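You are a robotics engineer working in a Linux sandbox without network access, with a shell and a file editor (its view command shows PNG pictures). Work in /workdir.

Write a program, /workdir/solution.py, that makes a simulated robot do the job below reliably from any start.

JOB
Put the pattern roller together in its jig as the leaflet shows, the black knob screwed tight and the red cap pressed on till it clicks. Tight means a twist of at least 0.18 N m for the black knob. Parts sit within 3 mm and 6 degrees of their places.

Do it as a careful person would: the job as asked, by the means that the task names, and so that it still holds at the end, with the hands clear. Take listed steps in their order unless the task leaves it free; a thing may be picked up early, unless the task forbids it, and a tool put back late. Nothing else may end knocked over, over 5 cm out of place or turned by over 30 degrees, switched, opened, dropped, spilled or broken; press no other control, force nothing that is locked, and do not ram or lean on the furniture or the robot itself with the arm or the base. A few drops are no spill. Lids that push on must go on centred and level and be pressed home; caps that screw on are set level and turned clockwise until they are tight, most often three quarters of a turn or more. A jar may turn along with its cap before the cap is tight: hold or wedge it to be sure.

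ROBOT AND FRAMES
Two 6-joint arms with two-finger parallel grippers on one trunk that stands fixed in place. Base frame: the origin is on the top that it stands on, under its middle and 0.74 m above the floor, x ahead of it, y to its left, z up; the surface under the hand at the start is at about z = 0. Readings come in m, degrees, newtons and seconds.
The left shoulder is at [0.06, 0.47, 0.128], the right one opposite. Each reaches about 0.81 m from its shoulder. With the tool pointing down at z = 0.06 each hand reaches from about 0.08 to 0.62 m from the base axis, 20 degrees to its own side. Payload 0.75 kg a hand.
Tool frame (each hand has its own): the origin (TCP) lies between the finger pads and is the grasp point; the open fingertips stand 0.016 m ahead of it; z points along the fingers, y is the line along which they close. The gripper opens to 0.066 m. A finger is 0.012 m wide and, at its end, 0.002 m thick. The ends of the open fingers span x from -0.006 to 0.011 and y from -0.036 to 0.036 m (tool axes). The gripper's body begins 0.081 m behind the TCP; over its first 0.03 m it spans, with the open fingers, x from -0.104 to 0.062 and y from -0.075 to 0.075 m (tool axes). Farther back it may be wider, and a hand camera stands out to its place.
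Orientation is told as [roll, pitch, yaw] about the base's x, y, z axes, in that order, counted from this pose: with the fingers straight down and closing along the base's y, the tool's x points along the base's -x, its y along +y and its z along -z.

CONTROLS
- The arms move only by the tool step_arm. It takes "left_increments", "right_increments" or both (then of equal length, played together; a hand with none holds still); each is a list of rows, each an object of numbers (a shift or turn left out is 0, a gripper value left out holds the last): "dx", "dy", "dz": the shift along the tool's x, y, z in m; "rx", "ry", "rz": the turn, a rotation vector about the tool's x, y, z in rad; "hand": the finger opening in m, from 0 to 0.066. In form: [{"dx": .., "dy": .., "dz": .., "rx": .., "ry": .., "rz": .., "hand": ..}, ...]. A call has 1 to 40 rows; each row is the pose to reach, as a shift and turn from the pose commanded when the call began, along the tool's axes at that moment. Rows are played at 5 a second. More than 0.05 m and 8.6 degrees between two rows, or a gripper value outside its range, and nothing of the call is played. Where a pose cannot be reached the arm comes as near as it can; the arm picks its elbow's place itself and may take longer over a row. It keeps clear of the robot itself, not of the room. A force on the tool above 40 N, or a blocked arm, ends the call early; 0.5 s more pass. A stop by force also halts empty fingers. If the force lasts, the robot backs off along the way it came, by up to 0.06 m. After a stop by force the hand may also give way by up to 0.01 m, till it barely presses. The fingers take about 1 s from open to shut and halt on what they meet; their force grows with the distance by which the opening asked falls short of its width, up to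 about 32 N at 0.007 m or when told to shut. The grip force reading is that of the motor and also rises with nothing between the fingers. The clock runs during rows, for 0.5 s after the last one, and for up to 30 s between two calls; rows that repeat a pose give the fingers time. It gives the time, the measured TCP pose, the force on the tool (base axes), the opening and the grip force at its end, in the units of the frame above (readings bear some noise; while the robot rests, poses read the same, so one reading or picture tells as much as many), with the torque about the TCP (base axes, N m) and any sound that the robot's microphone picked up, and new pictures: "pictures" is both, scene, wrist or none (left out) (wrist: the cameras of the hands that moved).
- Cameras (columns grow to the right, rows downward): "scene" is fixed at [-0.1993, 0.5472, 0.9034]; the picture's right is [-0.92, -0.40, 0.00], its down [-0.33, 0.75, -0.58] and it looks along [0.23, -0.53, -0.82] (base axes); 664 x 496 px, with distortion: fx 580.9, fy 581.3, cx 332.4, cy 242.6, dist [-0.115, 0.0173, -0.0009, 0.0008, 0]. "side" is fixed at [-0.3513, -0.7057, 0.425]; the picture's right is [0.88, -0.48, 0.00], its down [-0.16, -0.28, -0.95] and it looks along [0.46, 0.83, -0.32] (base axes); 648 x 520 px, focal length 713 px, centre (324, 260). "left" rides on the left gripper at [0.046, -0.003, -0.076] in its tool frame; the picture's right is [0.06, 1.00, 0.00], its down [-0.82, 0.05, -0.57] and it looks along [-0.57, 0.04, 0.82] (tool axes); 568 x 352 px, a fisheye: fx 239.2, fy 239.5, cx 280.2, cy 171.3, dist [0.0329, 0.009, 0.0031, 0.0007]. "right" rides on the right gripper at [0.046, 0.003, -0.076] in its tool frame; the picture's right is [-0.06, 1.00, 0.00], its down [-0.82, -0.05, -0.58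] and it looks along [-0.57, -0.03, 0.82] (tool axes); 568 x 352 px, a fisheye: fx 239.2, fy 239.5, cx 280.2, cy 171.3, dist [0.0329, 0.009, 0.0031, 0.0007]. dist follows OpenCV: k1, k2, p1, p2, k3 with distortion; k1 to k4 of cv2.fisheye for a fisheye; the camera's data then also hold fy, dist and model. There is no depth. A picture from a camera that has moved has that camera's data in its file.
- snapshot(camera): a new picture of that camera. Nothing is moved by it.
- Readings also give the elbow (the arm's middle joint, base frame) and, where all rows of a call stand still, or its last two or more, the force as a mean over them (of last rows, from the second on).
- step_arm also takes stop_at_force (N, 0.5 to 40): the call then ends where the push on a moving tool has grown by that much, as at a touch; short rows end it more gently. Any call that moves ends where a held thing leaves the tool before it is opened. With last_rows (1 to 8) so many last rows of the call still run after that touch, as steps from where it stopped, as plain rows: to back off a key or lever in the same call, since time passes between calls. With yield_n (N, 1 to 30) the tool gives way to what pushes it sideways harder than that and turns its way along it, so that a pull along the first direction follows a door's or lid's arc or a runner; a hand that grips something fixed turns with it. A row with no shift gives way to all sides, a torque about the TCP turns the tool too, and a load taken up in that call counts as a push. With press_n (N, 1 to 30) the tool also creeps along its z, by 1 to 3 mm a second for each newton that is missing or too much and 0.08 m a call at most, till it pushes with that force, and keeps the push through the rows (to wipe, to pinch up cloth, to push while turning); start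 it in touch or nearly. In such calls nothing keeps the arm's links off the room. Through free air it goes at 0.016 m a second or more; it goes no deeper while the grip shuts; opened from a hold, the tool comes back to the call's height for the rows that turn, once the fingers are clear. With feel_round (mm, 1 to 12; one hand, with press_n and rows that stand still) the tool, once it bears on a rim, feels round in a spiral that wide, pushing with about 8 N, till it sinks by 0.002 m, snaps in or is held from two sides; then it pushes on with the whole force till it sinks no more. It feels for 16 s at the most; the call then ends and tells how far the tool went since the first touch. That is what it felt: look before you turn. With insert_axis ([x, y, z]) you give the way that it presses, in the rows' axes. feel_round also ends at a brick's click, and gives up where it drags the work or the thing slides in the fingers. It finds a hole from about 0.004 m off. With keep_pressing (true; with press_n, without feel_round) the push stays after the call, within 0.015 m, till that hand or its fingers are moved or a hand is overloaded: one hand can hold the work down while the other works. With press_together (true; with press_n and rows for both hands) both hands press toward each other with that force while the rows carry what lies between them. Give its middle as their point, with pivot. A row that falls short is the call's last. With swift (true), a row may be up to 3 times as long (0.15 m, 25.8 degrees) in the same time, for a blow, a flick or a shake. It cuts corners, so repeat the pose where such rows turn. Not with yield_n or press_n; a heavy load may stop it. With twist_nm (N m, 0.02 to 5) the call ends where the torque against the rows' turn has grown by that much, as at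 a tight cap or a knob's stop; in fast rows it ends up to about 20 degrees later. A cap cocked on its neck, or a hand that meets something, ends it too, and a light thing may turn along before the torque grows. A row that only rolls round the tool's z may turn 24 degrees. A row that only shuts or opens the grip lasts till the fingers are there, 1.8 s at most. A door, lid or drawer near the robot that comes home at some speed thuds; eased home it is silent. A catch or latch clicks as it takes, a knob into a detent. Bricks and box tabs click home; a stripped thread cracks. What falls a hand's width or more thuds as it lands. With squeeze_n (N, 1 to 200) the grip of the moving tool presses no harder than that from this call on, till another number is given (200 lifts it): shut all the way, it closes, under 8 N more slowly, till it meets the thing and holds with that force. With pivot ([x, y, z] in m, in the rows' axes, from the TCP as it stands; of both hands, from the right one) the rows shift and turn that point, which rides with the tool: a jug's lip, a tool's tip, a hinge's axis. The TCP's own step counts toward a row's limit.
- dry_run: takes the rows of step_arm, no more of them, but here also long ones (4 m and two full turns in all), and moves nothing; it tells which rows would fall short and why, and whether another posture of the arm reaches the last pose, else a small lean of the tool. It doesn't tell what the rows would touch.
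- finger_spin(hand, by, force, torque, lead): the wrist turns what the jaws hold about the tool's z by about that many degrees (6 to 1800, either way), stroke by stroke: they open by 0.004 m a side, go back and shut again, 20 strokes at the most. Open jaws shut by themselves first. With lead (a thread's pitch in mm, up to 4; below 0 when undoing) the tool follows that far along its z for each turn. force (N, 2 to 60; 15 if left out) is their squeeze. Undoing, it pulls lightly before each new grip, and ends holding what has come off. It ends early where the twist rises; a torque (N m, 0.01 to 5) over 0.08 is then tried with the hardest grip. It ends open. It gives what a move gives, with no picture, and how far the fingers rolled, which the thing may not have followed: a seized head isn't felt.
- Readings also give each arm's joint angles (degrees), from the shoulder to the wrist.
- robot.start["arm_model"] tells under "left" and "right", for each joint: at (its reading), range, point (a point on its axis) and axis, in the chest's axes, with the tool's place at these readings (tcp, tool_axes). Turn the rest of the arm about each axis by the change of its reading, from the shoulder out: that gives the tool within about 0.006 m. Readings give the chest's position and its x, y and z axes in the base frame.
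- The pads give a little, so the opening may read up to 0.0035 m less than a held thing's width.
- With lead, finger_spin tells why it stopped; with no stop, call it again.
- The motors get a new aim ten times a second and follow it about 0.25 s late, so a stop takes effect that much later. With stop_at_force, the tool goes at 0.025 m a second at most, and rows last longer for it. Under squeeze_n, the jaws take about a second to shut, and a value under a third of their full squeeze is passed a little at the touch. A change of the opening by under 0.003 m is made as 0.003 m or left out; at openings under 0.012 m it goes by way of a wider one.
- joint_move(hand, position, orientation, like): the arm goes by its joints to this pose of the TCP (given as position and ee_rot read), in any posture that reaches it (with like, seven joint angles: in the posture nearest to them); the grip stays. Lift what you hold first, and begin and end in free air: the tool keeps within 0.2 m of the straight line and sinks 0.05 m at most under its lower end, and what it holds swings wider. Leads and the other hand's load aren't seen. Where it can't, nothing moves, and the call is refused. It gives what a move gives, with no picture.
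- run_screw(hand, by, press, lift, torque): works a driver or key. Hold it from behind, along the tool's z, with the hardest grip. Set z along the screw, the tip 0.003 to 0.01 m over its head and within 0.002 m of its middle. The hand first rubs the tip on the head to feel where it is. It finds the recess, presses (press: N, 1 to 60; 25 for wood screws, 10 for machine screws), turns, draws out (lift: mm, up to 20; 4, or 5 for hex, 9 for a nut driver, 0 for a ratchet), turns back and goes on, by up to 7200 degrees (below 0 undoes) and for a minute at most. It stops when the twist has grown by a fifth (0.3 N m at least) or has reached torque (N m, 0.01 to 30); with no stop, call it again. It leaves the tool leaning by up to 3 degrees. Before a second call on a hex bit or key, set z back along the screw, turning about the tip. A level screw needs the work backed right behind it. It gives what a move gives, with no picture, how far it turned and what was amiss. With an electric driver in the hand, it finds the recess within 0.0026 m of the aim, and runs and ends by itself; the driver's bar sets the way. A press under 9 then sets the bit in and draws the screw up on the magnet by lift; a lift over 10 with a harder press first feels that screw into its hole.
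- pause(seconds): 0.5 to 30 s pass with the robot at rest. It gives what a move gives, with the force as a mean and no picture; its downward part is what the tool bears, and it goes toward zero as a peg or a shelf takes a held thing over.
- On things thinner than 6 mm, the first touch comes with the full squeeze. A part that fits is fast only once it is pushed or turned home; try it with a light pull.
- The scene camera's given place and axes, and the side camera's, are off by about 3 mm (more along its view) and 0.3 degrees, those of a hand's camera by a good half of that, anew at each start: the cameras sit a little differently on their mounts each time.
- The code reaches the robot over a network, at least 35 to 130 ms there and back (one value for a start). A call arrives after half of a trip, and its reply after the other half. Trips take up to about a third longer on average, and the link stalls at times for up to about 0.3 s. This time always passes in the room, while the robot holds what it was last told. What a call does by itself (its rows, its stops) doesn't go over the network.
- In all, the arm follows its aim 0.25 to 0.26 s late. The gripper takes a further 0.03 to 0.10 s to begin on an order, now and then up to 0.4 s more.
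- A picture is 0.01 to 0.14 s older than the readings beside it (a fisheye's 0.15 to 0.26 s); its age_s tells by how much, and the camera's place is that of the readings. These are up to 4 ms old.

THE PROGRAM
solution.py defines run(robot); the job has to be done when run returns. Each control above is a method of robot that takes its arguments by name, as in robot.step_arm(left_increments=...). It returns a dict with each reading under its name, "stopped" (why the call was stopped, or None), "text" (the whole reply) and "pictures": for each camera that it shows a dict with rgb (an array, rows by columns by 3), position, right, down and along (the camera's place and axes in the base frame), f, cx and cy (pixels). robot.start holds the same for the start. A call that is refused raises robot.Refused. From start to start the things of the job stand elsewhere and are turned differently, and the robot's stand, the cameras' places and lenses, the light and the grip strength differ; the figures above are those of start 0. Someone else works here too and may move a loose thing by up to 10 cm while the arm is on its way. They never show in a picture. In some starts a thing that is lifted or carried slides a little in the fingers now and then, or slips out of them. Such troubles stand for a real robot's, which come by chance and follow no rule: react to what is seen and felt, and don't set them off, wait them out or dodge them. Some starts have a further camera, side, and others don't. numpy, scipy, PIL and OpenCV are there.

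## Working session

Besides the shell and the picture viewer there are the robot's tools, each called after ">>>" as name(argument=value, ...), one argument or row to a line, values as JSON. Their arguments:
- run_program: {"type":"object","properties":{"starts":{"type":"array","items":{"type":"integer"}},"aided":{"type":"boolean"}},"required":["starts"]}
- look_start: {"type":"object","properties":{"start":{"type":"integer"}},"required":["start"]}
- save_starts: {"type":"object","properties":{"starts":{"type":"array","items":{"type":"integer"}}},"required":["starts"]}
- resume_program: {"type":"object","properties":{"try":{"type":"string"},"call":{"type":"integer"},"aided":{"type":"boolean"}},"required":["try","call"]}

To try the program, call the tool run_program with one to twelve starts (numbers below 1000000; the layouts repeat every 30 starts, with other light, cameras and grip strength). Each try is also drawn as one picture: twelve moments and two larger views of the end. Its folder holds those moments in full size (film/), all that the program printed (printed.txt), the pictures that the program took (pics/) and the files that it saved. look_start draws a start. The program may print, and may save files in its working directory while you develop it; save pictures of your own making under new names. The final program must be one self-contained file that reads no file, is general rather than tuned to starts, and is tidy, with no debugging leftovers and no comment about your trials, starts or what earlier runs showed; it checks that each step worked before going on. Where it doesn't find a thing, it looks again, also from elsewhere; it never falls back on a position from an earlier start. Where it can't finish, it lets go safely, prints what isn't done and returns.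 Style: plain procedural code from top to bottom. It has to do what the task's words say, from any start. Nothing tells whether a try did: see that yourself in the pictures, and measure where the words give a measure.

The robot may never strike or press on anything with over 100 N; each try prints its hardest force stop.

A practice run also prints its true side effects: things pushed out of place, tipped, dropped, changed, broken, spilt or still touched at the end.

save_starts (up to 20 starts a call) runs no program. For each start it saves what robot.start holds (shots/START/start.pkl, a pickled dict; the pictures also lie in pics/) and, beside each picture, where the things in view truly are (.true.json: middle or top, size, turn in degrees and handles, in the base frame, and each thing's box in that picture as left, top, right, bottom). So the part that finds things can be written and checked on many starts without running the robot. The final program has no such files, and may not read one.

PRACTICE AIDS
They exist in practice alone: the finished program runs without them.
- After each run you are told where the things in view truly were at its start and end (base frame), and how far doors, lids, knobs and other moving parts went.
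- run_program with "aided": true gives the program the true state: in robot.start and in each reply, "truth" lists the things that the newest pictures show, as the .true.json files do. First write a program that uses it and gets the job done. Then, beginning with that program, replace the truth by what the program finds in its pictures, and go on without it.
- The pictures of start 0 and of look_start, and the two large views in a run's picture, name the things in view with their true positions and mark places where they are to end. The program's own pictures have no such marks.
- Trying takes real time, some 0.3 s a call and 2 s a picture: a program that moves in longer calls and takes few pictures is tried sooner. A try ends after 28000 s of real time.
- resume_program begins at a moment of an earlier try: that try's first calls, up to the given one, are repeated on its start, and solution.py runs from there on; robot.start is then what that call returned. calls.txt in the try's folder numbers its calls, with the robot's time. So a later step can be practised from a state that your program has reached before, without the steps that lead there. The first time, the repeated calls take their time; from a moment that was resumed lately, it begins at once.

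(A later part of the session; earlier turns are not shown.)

View /workdir/dev/a.png

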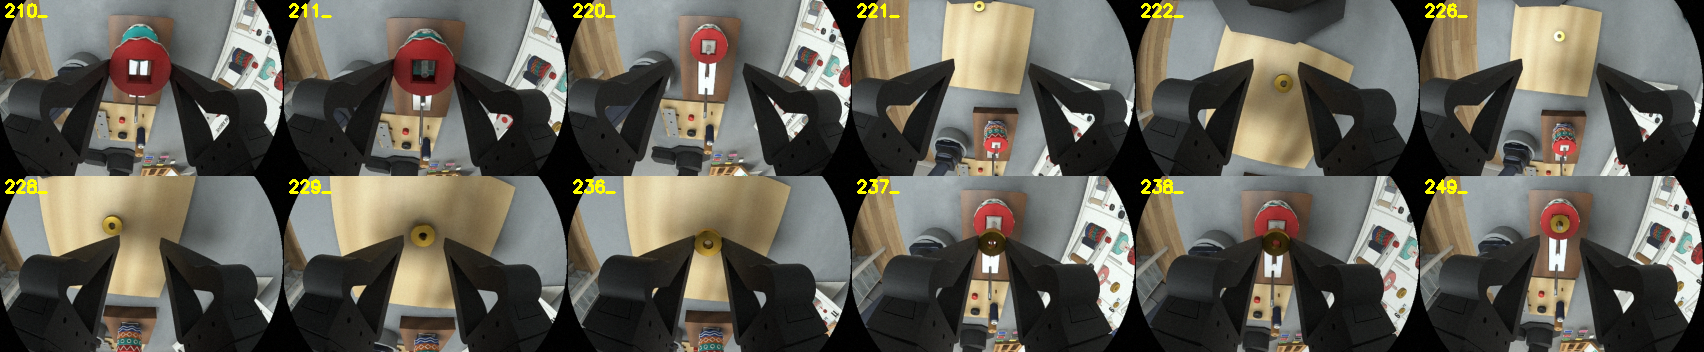

